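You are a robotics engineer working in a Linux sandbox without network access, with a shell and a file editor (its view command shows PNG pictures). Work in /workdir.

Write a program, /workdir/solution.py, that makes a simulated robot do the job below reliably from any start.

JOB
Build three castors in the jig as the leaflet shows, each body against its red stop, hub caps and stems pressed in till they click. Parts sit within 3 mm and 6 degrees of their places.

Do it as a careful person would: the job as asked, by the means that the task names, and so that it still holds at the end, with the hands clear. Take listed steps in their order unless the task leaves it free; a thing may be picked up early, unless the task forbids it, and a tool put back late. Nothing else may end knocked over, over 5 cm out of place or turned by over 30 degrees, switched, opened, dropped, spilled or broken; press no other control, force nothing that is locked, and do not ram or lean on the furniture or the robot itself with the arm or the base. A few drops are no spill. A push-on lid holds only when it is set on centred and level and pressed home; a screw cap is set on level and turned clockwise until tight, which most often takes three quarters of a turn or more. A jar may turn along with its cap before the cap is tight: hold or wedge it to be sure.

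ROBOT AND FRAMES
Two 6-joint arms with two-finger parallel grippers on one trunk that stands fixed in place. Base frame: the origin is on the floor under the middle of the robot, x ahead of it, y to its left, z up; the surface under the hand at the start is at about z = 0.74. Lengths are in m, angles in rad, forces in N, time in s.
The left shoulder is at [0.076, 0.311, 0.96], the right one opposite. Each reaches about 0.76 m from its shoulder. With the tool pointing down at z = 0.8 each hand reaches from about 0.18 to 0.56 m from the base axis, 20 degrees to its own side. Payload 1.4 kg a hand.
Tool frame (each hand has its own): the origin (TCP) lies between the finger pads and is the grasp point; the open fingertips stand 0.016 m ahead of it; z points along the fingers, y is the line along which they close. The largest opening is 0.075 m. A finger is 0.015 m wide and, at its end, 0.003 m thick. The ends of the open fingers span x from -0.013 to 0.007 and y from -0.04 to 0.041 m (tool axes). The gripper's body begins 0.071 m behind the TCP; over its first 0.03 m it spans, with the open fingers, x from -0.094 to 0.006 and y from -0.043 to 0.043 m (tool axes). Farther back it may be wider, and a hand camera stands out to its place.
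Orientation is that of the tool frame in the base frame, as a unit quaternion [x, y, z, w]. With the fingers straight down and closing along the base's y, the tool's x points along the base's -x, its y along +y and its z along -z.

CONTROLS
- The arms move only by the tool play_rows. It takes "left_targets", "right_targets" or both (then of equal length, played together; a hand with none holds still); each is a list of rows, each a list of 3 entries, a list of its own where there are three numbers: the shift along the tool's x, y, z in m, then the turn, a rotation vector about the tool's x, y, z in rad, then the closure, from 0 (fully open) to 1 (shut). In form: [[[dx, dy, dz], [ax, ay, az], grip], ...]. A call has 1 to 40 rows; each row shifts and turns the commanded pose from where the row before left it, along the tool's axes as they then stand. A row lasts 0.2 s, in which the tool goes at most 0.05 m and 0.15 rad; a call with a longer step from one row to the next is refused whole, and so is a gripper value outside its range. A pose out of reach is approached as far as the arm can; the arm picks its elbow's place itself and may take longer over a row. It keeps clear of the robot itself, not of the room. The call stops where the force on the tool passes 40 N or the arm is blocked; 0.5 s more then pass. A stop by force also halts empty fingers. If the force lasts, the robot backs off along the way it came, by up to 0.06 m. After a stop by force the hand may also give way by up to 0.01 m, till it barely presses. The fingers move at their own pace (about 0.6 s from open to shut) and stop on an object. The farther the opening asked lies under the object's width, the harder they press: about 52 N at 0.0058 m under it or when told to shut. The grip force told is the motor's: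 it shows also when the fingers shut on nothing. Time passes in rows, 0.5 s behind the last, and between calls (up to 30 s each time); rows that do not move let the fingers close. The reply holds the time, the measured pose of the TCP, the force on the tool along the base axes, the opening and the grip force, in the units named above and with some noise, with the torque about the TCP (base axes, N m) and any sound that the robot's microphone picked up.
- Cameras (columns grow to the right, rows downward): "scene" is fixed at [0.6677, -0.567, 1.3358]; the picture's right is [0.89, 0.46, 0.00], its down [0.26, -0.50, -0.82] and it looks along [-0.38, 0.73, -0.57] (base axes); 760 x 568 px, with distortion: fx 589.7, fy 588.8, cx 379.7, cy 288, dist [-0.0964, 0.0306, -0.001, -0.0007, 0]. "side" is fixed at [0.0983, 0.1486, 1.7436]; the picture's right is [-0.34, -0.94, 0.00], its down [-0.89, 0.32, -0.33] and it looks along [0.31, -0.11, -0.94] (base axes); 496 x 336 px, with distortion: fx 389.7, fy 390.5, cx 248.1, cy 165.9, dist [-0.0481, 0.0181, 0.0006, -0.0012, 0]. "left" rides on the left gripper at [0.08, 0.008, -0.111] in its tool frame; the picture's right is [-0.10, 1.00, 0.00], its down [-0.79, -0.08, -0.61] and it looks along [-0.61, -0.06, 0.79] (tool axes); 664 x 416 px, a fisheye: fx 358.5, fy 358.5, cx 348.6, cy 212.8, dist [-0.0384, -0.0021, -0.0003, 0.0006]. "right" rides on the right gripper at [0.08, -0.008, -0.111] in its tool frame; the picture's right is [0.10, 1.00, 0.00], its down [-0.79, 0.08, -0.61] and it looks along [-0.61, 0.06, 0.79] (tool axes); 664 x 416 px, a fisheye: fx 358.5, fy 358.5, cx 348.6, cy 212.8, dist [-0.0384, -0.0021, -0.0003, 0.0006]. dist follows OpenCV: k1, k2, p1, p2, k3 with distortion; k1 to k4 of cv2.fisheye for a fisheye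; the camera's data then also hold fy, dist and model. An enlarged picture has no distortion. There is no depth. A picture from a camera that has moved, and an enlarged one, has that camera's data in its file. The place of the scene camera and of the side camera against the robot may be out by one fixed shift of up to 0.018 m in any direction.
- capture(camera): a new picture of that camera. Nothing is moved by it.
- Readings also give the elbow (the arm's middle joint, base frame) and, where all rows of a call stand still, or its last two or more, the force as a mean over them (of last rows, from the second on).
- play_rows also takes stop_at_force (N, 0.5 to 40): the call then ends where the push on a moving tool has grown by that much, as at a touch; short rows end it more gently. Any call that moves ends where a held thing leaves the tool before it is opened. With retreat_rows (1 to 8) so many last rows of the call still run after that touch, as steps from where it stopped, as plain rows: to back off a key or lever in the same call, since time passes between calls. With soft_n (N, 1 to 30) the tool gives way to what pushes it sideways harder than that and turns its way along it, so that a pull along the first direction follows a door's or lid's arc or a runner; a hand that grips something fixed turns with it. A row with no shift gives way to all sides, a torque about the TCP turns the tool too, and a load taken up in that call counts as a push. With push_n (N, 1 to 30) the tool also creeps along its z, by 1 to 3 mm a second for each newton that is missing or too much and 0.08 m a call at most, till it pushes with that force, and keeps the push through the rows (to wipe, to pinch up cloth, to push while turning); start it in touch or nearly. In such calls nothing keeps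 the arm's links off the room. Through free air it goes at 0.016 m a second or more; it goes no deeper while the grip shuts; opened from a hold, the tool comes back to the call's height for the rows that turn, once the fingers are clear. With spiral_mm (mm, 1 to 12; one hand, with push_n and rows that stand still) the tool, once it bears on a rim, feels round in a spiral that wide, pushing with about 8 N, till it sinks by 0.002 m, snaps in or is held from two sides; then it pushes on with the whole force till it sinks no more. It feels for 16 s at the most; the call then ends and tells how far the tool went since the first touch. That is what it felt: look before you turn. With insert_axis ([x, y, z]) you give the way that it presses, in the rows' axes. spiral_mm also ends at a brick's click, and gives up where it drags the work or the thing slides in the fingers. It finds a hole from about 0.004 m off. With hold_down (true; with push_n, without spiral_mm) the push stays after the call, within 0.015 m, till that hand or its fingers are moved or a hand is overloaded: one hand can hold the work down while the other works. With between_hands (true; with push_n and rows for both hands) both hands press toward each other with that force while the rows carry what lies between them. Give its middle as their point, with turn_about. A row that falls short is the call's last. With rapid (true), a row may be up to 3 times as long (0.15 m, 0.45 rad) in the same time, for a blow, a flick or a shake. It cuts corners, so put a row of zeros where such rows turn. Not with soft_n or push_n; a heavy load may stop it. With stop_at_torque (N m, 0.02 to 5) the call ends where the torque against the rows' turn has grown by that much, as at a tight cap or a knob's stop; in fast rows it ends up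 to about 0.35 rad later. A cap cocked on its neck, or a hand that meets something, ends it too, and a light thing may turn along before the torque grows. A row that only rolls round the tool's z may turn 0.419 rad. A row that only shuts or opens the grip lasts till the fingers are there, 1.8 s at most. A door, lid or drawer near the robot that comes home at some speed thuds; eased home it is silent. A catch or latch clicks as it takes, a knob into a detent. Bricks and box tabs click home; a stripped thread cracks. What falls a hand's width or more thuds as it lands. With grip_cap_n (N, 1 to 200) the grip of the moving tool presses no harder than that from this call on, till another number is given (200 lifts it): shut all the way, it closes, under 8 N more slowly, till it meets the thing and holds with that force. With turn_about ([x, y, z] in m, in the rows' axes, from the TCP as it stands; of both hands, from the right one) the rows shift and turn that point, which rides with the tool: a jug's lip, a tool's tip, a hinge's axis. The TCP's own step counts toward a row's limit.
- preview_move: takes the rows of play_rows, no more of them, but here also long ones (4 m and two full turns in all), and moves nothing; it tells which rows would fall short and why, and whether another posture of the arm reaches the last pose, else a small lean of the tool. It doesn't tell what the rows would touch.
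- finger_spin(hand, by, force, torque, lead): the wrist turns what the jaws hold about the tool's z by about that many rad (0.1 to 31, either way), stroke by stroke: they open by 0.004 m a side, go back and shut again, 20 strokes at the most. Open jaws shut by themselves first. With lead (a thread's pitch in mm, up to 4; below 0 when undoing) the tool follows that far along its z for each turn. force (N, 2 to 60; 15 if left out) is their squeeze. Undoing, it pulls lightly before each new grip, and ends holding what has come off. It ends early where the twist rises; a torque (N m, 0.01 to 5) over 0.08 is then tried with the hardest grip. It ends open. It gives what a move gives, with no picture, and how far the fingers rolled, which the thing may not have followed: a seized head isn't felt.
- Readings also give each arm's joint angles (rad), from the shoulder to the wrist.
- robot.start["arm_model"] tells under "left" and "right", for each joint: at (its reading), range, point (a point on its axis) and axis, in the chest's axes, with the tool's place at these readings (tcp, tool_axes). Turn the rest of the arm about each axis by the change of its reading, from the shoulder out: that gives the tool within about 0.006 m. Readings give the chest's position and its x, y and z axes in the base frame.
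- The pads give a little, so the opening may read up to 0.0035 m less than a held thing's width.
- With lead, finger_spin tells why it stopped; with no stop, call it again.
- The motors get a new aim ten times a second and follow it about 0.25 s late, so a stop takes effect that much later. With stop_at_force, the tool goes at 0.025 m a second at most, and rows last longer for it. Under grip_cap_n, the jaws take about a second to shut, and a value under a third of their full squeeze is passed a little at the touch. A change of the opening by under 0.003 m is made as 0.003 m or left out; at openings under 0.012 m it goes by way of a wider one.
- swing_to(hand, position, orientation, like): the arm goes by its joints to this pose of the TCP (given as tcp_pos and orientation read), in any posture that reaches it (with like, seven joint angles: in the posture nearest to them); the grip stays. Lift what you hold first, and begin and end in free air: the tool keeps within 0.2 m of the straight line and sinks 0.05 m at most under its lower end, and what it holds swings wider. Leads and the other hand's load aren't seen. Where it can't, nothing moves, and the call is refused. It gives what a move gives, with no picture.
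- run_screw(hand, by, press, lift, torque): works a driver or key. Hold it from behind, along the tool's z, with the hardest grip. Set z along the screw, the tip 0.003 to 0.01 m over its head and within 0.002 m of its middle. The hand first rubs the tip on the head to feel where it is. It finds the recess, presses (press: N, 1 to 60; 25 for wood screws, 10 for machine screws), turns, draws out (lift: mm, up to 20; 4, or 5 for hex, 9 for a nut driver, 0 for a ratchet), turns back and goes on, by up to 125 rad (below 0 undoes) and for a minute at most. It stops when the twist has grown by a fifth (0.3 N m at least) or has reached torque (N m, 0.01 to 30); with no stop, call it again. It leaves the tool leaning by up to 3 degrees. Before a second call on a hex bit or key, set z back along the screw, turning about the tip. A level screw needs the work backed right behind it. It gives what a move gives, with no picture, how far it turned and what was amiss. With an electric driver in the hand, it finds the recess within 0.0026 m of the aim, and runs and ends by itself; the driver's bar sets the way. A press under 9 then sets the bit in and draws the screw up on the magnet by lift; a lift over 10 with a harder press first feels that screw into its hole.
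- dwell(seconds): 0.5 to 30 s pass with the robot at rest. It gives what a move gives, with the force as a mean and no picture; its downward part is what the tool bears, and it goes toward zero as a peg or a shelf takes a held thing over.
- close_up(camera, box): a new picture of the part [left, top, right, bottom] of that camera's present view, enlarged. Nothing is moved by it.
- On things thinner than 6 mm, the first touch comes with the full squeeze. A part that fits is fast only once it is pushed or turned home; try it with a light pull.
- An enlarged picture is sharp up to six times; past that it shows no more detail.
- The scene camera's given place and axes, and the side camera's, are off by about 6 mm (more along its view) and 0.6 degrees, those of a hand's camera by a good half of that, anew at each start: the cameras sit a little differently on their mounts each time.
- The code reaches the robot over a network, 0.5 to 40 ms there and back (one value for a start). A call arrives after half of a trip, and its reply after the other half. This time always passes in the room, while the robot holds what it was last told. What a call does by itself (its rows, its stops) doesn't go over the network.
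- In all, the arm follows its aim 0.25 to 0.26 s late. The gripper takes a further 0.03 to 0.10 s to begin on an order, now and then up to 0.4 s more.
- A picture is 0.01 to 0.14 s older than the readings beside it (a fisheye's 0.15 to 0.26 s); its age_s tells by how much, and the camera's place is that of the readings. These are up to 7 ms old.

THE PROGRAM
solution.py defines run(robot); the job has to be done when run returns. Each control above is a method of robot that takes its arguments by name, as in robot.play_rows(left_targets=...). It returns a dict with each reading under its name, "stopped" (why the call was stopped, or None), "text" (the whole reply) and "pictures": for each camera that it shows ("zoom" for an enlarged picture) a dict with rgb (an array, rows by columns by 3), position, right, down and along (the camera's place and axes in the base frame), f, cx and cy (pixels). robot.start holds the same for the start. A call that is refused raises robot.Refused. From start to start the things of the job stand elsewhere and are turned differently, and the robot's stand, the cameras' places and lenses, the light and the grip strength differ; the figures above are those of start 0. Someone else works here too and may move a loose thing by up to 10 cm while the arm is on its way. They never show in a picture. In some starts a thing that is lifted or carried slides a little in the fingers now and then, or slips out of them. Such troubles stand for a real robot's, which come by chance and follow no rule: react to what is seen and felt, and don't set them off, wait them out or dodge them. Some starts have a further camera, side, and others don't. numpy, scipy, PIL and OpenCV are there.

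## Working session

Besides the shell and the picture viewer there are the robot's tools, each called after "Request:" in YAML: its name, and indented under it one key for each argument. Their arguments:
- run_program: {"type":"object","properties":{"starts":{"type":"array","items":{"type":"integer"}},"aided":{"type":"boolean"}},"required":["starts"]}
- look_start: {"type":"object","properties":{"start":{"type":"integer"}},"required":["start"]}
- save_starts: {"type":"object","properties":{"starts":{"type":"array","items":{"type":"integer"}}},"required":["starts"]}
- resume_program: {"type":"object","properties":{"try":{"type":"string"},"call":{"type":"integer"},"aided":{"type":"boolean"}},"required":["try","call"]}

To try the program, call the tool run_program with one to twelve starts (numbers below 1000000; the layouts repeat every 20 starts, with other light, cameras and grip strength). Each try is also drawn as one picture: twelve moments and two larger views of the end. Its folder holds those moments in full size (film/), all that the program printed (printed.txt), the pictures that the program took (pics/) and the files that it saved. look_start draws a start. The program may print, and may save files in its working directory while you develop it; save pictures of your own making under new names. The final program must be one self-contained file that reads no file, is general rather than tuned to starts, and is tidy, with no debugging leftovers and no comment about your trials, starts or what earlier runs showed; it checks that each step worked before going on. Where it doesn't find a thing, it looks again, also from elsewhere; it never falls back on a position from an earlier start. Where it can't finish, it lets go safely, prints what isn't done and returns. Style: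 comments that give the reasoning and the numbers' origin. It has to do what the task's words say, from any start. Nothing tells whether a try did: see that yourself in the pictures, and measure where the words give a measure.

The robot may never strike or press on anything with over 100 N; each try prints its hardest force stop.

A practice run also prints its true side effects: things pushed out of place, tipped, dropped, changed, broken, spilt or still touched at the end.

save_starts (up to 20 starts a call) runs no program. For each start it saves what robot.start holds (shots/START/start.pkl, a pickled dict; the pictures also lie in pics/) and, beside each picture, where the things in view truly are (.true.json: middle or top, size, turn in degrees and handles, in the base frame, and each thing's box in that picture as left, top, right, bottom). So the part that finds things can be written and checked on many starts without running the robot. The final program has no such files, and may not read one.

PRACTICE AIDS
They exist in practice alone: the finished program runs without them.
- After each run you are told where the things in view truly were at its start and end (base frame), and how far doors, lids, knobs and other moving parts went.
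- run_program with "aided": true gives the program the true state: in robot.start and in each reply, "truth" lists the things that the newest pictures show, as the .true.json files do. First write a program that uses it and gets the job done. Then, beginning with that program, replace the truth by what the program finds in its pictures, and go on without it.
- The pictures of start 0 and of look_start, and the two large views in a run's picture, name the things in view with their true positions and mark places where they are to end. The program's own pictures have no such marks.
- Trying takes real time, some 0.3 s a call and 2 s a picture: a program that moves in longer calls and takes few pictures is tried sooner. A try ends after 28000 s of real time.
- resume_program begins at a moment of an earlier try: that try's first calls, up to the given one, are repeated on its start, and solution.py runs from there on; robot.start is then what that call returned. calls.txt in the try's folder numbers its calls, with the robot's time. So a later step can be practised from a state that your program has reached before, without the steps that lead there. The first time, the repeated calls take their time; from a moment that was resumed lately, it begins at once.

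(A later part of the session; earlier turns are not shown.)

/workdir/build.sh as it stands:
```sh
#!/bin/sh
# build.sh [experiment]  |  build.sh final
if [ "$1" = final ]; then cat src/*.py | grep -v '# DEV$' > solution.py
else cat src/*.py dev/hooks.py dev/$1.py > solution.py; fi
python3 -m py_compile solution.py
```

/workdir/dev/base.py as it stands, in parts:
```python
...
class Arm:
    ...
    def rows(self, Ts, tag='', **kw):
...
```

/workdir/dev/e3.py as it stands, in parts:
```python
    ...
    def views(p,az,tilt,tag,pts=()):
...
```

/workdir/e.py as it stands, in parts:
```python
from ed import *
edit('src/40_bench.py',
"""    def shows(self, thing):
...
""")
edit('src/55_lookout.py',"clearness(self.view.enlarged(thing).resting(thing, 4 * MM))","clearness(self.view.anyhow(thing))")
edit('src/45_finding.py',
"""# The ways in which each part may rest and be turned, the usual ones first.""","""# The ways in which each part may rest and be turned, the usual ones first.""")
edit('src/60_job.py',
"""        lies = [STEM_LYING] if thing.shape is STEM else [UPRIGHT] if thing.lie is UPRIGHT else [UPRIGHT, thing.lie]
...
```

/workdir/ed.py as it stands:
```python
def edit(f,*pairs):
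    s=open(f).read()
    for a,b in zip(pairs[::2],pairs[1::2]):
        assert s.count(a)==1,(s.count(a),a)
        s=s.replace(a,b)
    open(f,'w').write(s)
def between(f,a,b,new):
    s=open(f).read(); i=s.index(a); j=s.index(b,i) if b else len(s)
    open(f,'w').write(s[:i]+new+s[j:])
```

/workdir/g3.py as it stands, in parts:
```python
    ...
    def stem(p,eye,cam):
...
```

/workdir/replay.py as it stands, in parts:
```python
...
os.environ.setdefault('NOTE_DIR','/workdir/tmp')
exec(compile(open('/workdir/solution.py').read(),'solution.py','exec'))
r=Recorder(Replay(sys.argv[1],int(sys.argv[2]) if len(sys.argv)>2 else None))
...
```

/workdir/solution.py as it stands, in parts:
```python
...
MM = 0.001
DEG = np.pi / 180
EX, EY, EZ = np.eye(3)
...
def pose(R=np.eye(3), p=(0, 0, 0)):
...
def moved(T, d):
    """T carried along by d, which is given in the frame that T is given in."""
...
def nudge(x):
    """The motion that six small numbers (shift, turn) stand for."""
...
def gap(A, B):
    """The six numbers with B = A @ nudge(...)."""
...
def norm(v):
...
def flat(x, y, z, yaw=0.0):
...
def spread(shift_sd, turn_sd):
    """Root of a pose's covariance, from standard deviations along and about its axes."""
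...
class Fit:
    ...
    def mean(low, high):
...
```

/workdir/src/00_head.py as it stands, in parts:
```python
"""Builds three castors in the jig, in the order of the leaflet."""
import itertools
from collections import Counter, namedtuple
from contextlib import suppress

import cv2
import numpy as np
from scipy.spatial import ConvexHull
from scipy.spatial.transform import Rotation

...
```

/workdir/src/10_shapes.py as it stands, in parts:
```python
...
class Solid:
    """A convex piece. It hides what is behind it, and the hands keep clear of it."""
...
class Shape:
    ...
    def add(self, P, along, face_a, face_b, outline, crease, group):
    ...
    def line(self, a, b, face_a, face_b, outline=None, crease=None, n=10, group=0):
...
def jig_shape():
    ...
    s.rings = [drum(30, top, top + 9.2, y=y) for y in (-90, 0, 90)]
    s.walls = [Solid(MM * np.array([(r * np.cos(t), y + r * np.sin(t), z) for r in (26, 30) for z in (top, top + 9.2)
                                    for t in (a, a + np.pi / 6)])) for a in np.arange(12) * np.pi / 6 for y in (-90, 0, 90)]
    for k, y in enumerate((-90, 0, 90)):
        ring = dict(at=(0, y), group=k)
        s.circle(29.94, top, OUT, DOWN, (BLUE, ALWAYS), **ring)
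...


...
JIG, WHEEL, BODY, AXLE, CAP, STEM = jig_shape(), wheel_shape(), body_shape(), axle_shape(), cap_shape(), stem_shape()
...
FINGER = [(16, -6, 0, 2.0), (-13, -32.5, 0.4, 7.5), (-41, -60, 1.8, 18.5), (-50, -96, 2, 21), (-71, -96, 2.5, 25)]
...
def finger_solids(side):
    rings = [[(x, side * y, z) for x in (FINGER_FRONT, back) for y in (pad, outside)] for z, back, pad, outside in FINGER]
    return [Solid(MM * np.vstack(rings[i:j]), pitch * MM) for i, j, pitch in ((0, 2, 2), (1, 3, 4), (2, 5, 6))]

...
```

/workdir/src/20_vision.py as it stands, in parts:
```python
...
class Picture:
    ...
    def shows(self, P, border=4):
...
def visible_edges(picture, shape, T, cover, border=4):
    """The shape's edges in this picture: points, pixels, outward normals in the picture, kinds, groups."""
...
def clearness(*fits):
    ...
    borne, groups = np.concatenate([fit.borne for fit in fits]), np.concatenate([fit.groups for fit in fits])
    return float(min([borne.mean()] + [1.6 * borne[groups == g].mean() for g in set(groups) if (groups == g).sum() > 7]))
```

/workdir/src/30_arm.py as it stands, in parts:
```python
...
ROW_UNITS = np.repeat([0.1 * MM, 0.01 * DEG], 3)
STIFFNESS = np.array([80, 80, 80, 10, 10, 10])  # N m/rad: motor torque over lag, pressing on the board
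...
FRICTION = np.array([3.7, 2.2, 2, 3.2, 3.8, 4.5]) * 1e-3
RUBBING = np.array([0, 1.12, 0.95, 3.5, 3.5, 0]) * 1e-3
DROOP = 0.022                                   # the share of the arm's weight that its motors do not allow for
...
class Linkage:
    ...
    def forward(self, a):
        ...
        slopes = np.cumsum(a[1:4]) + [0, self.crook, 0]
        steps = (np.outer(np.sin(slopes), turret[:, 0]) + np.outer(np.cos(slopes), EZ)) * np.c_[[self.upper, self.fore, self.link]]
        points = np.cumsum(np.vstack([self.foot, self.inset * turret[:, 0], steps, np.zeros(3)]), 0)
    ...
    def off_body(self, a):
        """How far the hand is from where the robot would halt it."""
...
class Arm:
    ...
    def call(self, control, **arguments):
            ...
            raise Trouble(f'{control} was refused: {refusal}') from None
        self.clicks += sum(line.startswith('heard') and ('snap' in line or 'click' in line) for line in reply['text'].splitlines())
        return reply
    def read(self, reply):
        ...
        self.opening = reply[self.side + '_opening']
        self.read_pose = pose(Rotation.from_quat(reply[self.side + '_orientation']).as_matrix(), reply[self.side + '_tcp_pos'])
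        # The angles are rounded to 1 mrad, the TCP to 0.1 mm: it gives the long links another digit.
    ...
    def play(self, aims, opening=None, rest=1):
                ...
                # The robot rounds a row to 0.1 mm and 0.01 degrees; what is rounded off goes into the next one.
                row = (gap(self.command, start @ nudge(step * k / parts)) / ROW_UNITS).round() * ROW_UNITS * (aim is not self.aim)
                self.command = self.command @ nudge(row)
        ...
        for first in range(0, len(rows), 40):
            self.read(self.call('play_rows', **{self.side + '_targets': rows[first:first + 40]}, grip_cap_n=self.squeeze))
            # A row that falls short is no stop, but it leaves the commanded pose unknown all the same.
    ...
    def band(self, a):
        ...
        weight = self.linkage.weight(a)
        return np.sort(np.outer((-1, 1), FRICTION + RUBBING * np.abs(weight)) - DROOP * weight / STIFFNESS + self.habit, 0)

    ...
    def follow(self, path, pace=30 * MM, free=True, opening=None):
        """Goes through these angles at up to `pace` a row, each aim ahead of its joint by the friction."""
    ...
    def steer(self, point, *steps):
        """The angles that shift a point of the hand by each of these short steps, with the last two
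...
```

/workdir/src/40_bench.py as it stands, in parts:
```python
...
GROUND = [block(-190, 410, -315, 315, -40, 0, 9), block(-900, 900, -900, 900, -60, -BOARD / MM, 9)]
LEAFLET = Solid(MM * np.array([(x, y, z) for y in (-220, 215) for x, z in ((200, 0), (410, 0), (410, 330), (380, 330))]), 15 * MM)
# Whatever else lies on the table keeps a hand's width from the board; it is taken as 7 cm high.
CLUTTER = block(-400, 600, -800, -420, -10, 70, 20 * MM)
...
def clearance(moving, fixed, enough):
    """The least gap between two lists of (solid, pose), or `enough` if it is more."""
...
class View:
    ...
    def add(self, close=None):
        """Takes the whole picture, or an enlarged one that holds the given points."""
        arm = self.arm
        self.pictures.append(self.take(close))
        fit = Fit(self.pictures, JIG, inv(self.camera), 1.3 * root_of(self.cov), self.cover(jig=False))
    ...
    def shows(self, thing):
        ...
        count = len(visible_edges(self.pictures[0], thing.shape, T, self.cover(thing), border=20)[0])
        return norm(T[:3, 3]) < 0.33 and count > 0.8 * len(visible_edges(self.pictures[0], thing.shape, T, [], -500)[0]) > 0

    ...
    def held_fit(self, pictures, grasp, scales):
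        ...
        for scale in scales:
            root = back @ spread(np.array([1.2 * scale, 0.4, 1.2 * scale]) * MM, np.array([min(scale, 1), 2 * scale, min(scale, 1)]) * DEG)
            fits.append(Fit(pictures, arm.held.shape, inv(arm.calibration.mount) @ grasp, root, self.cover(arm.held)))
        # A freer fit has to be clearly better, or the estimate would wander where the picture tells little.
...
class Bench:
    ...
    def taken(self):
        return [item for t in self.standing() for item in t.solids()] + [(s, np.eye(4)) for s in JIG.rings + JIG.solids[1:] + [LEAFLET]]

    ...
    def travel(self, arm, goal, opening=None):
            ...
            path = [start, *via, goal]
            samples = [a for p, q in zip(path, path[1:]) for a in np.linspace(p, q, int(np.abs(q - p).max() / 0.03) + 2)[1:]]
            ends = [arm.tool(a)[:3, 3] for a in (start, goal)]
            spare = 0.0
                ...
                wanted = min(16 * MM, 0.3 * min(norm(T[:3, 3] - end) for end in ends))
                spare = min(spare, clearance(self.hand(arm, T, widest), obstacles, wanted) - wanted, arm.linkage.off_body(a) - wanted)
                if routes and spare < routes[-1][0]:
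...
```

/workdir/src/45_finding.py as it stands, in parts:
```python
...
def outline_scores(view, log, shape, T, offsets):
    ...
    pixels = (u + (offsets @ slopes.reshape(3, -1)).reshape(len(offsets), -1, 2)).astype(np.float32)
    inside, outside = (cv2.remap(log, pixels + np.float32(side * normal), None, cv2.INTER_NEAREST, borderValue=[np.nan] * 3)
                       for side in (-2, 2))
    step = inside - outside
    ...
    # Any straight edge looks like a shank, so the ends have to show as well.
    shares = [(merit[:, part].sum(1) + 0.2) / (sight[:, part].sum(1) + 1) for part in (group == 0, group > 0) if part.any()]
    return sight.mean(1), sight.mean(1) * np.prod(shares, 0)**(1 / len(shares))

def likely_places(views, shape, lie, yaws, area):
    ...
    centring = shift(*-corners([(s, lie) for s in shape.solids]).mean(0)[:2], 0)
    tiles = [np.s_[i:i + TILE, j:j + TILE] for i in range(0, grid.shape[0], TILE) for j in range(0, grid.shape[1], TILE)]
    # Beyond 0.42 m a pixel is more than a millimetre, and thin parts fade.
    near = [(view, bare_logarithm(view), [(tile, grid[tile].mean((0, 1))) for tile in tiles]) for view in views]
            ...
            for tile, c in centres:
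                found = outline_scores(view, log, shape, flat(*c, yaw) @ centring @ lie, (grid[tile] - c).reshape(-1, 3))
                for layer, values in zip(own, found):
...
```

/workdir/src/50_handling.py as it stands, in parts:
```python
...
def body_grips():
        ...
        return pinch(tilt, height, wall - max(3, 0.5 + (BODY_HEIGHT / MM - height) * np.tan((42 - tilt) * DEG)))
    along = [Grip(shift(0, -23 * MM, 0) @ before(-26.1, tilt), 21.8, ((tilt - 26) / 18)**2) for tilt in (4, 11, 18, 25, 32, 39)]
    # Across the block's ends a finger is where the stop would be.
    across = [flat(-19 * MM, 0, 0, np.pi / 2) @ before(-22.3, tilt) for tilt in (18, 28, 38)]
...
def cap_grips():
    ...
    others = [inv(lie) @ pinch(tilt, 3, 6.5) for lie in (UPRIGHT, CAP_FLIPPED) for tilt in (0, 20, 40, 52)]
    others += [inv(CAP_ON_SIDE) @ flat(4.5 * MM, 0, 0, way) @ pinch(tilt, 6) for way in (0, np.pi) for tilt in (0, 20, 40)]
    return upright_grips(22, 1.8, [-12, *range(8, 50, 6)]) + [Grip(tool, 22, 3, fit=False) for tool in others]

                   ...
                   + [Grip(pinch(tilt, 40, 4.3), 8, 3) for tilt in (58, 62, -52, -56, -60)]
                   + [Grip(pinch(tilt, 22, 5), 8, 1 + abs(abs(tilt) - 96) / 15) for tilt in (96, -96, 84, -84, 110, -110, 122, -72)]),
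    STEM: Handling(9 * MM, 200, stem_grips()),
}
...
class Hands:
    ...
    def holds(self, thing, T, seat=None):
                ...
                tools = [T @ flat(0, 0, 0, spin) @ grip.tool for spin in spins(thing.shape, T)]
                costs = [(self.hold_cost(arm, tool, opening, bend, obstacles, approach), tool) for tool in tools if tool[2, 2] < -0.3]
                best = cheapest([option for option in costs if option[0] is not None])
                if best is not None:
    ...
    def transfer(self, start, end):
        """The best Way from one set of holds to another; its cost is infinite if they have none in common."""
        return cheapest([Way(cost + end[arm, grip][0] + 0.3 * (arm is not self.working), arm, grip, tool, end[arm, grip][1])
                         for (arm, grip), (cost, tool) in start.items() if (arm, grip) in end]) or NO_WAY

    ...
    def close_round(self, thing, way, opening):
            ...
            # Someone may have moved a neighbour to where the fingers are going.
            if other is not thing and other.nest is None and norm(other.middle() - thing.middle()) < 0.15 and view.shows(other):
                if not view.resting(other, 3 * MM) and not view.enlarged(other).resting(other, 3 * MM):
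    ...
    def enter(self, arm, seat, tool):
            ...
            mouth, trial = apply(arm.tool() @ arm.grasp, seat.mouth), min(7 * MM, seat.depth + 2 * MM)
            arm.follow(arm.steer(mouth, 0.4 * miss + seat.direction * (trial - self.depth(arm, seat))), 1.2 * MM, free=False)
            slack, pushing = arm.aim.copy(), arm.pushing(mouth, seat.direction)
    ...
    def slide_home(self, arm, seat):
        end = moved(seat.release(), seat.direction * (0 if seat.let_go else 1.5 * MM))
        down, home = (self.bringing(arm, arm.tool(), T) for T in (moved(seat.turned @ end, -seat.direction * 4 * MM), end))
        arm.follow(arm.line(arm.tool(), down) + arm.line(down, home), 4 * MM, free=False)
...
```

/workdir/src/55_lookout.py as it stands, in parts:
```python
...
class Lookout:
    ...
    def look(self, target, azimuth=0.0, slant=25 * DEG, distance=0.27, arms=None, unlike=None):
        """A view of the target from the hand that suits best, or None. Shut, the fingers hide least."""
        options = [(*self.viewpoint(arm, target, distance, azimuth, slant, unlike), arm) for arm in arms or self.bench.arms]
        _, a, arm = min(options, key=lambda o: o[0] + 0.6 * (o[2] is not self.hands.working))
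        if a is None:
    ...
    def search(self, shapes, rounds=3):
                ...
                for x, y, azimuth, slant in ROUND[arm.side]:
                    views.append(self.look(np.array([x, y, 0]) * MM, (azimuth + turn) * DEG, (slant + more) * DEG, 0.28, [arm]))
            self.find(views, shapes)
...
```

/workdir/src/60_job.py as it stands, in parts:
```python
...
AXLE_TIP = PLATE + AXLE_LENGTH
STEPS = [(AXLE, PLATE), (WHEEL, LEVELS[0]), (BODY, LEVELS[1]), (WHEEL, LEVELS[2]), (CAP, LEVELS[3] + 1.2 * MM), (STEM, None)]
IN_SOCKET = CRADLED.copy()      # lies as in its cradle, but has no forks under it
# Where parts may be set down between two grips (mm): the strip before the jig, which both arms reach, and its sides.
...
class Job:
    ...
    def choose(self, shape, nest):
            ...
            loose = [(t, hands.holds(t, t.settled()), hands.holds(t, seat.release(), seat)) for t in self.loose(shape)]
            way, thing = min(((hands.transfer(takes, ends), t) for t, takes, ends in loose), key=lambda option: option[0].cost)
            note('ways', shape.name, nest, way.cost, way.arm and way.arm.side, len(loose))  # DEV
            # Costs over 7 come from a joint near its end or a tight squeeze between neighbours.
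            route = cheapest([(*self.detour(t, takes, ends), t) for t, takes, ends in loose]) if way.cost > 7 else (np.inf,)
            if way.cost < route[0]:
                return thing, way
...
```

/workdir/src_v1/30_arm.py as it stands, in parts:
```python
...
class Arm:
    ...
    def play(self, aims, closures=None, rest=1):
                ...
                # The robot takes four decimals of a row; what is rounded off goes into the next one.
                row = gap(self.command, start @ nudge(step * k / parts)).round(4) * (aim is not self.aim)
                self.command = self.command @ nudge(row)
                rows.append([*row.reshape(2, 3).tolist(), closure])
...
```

```bash
cd /workdir && python3 - <<'E'
from ed import *
edit('src/10_shapes.py',
"""    s.walls = [Solid(MM * np.array([(r * np.cos(t), y + r * np.sin(t), z) for r in (26, 30) for z in (top, top + 9.2)
                                    for t in (a, a + np.pi / 6)])) for a in np.arange(12) * np.pi / 6 for y in (-90, 0, 90)]
""","""    s.walls = [Solid(MM * np.array([(r * np.cos(t), y + r * np.sin(t), z)
                                    for r in (26, 30) for z in (top, top + 9.2) for t in (a, a + np.pi / 6)]))
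               for a in np.arange(12) * np.pi / 6 for y in (-90, 0, 90)]
""",
"for y in (pad, outside)] for z, back, pad, outside in FINGER]","for y in (pad, outside)]\n             for z, back, pad, outside in FINGER]")
edit('src/20_vision.py',
"    return float(min([borne.mean()] + [1.6 * borne[groups == g].mean() for g in set(groups) if (groups == g).sum() > 7]))",
"    features = [1.6 * borne[groups == g].mean() for g in set(groups) if (groups == g).sum() > 7]\n    return float(min([borne.mean(), *features]))")
edit('src/30_arm.py',
"        steps = (np.outer(np.sin(slopes), turret[:, 0]) + np.outer(np.cos(slopes), EZ)) * np.c_[[self.upper, self.fore, self.link]]",
"        lengths = np.c_[[self.upper, self.fore, self.link]]\n        steps = (np.outer(np.sin(slopes), turret[:, 0]) + np.outer(np.cos(slopes), EZ)) * lengths",
"        self.clicks += sum(line.startswith('heard') and ('snap' in line or 'click' in line) for line in reply['text'].splitlines())",
"        sounds = [line for line in reply['text'].splitlines() if line.startswith('heard')]\n        self.clicks += sum('snap' in sound or 'click' in sound for sound in sounds)",
"        self.read_pose = pose(Rotation.from_quat(reply[self.side + '_orientation']).as_matrix(), reply[self.side + '_tcp_pos'])",
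"        turn = Rotation.from_quat(reply[self.side + '_orientation']).as_matrix()\n        self.read_pose = pose(turn, reply[self.side + '_tcp_pos'])",
"                row = (gap(self.command, start @ nudge(step * k / parts)) / ROW_UNITS).round() * ROW_UNITS * (aim is not self.aim)",
"                row = gap(self.command, start @ nudge(step * k / parts))\n                row = (row / ROW_UNITS).round() * ROW_UNITS * (aim is not self.aim)",
"            self.read(self.call('play_rows', **{self.side + '_targets': rows[first:first + 40]}, grip_cap_n=self.squeeze))",
"            targets = {self.side + '_targets': rows[first:first + 40]}\n            self.read(self.call('play_rows', **targets, grip_cap_n=self.squeeze))",
"        return np.sort(np.outer((-1, 1), FRICTION + RUBBING * np.abs(weight)) - DROOP * weight / STIFFNESS + self.habit, 0)",
"        friction = np.outer((-1, 1), FRICTION + RUBBING * np.abs(weight))\n        return np.sort(friction - DROOP * weight / STIFFNESS + self.habit, 0)")
edit('src/40_bench.py',
"for y in (-220, 215) for x, z in ((200, 0),","for y in (-220, 215)\n                               for x, z in ((200, 0),",
"        return norm(T[:3, 3]) < 0.33 and count > 0.8 * len(visible_edges(self.pictures[0], thing.shape, T, [], -500)[0]) > 0",
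"        whole = len(visible_edges(self.pictures[0], thing.shape, T, [], border=-500)[0])\n        return norm(T[:3, 3]) < 0.33 and count > 0.8 * whole > 0",
"            root = back @ spread(np.array([1.2 * scale, 0.4, 1.2 * scale]) * MM, np.array([min(scale, 1), 2 * scale, min(scale, 1)]) * DEG)",
"            root = back @ spread(np.array([1.2 * scale, 0.4, 1.2 * scale]) * MM,\n                                 np.array([min(scale, 1), 2 * scale, min(scale, 1)]) * DEG)",
"        return [item for t in self.standing() for item in t.solids()] + [(s, np.eye(4)) for s in JIG.rings + JIG.solids[1:] + [LEAFLET]]",
"        fixed = [(s, np.eye(4)) for s in JIG.rings + JIG.solids[1:] + [LEAFLET]]\n        return [item for thing in self.standing() for item in thing.solids()] + fixed",
"zip(path, path[1:]) for a in np.linspace(p, q,","zip(path, path[1:])\n                       for a in np.linspace(p, q,",
"                spare = min(spare, clearance(self.hand(arm, T, widest), obstacles, wanted) - wanted, arm.linkage.off_body(a) - wanted)",
"                free = min(clearance(self.hand(arm, T, widest), obstacles, wanted), arm.linkage.off_body(a))\n                spare = min(spare, free - wanted)")
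edit('src/45_finding.py',
"cv2.INTER_NEAREST, borderValue=[np.nan] * 3)\n                       for side in (-2, 2))","cv2.INTER_NEAREST,\n                                 borderValue=[np.nan] * 3) for side in (-2, 2))",
"(sight[:, part].sum(1) + 1) for part in","(sight[:, part].sum(1) + 1)\n              for part in",
"    tiles = [np.s_[i:i + TILE, j:j + TILE] for i in","    tiles = [np.s_[i:i + TILE, j:j + TILE]\n             for i in",
"                found = outline_scores(view, log, shape, flat(*c, yaw) @ centring @ lie, (grid[tile] - c).reshape(-1, 3))",
"                offsets = (grid[tile] - c).reshape(-1, 3)\n                found = outline_scores(view, log, shape, flat(*c, yaw) @ centring @ lie, offsets)")
edit('src/50_handling.py',
"((tilt - 26) / 18)**2) for tilt in","((tilt - 26) / 18)**2)\n             for tilt in",
"pinch(tilt, 6) for way in","pinch(tilt, 6)\n               for way in",
"abs(abs(tilt) - 96) / 15) for tilt in","abs(abs(tilt) - 96) / 15)\n                      for tilt in",
"approach), tool) for tool in tools","approach), tool)\n                         for tool in tools",
"""        return cheapest([Way(cost + end[arm, grip][0] + 0.3 * (arm is not self.working), arm, grip, tool, end[arm, grip][1])
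                         for (arm, grip), (cost, tool) in start.items() if (arm, grip) in end]) or NO_WAY""",
"""        ways = [Way(cost + end[arm, grip][0] + 0.3 * (arm is not self.working), arm, grip, tool, end[arm, grip][1])
                for (arm, grip), (cost, tool) in start.items() if (arm, grip) in end]
        return cheapest(ways) or NO_WAY""",
"            if other is not thing and other.nest is None and norm(other.middle() - thing.middle()) < 0.15 and view.shows(other):",
"            near = other is not thing and other.nest is None and norm(other.middle() - thing.middle()) < 0.15\n            if near and view.shows(other):",
"            arm.follow(arm.steer(mouth, 0.4 * miss + seat.direction * (trial - self.depth(arm, seat))), 1.2 * MM, free=False)",
"            way = 0.4 * miss + seat.direction * (trial - self.depth(arm, seat))\n            arm.follow(arm.steer(mouth, way), 1.2 * MM, free=False)",
"        down, home = (self.bringing(arm, arm.tool(), T) for T in (moved(seat.turned @ end, -seat.direction * 4 * MM), end))",
"        down = self.bringing(arm, arm.tool(), moved(seat.turned @ end, -seat.direction * 4 * MM))\n        home = self.bringing(arm, arm.tool(), end)")
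edit('src/55_lookout.py',
"slant, unlike), arm) for arm in","slant, unlike), arm)\n                   for arm in",
"                    views.append(self.look(np.array([x, y, 0]) * MM, (azimuth + turn) * DEG, (slant + more) * DEG, 0.28, [arm]))",
"                    target = np.array([x, y, 0]) * MM\n                    views.append(self.look(target, (azimuth + turn) * DEG, (slant + more) * DEG, 0.28, [arm]))")
edit('src/60_job.py',
"(WHEEL, LEVELS[2]), (CAP,","(WHEEL, LEVELS[2]),\n         (CAP,",
"            way, thing = min(((hands.transfer(takes, ends), t) for t, takes, ends in loose), key=lambda option: option[0].cost)",
"            way, thing = min(((hands.transfer(takes, ends), t) for t, takes, ends in loose), key=lambda o: o[0].cost)",
"""            route = cheapest([(*self.detour(t, takes, ends), t) for t, takes, ends in loose]) if way.cost > 7 else (np.inf,)
""","""            route = cheapest([(*self.detour(t, takes, ends), t) for t, takes, ends in loose if way.cost > 7])
            route = route or (np.inf,)
""")
E
./build.sh final && awk 'length>120{n++} END{print n+0,NR}' solution.py
cat > unused.py <<'E'
import ast,re,sys
s=open('/workdir/solution.py').read(); t=ast.parse(s)
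words=re.findall(r'[A-Za-z_]\w*',re.sub(r'#.*','',s)); from collections import Counter; c=Counter(words)
names=set()
for n in ast.walk(t):
    if isinstance(n,(ast.FunctionDef,ast.ClassDef)): names.add(n.name)
    if isinstance(n,ast.Name) and isinstance(n.ctx,ast.Store): names.add(n.id)
    if isinstance(n,ast.Attribute) and isinstance(n.ctx,ast.Store): names.add(n.attr)
print('once:',[n for n in names if c[n]==1])
for f in ast.walk(t):
    if isinstance(f,ast.FunctionDef):
        st={n.id for n in ast.walk(f) if isinstance(n,ast.Name) and isinstance(n.ctx,ast.Store)}|{a.arg for a in f.args.args}
        ld={n.id for n in ast.walk(f) if isinstance(n,ast.Name) and isinstance(n.ctx,ast.Load)}
        u=st-ld-{'_','self'}
        if u: print(f.name,u)
E
python3 unused.py
```

```text
0 2383
once: ['run', '__bool__']
add {'arm'}
seen_in {'view'}
```

```bash
cd /workdir && python3 - <<'E'
from ed import *
edit('src/40_bench.py',"""given points.\"\"\"
        arm = self.arm
""","""given points.\"\"\"
""")
edit('src/00_head.py','"""Builds three castors in the jig, in the order of the leaflet."""','''"""Builds three castors in the jig, in the order of the leaflet.

Each step is done for all three nests: axle (head down), wheel, body (against its red stop), second wheel,
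hub cap, stem. The arms' readings are some millimetres out and the fits have half a millimetre of play,
so everything is placed by sight: outlines of the parts are fitted to enlarged pictures from the working
hand, and the jig, seen in the same pictures, tells where that hand truly is. Each part is looked at before
it is taken, in the fingers, and in its place; caps and stems have to be heard to click. What has been moved
or has slipped out of the fingers is searched for anew.
"""''')
E
./build.sh x0
```

```text
(no output)
```

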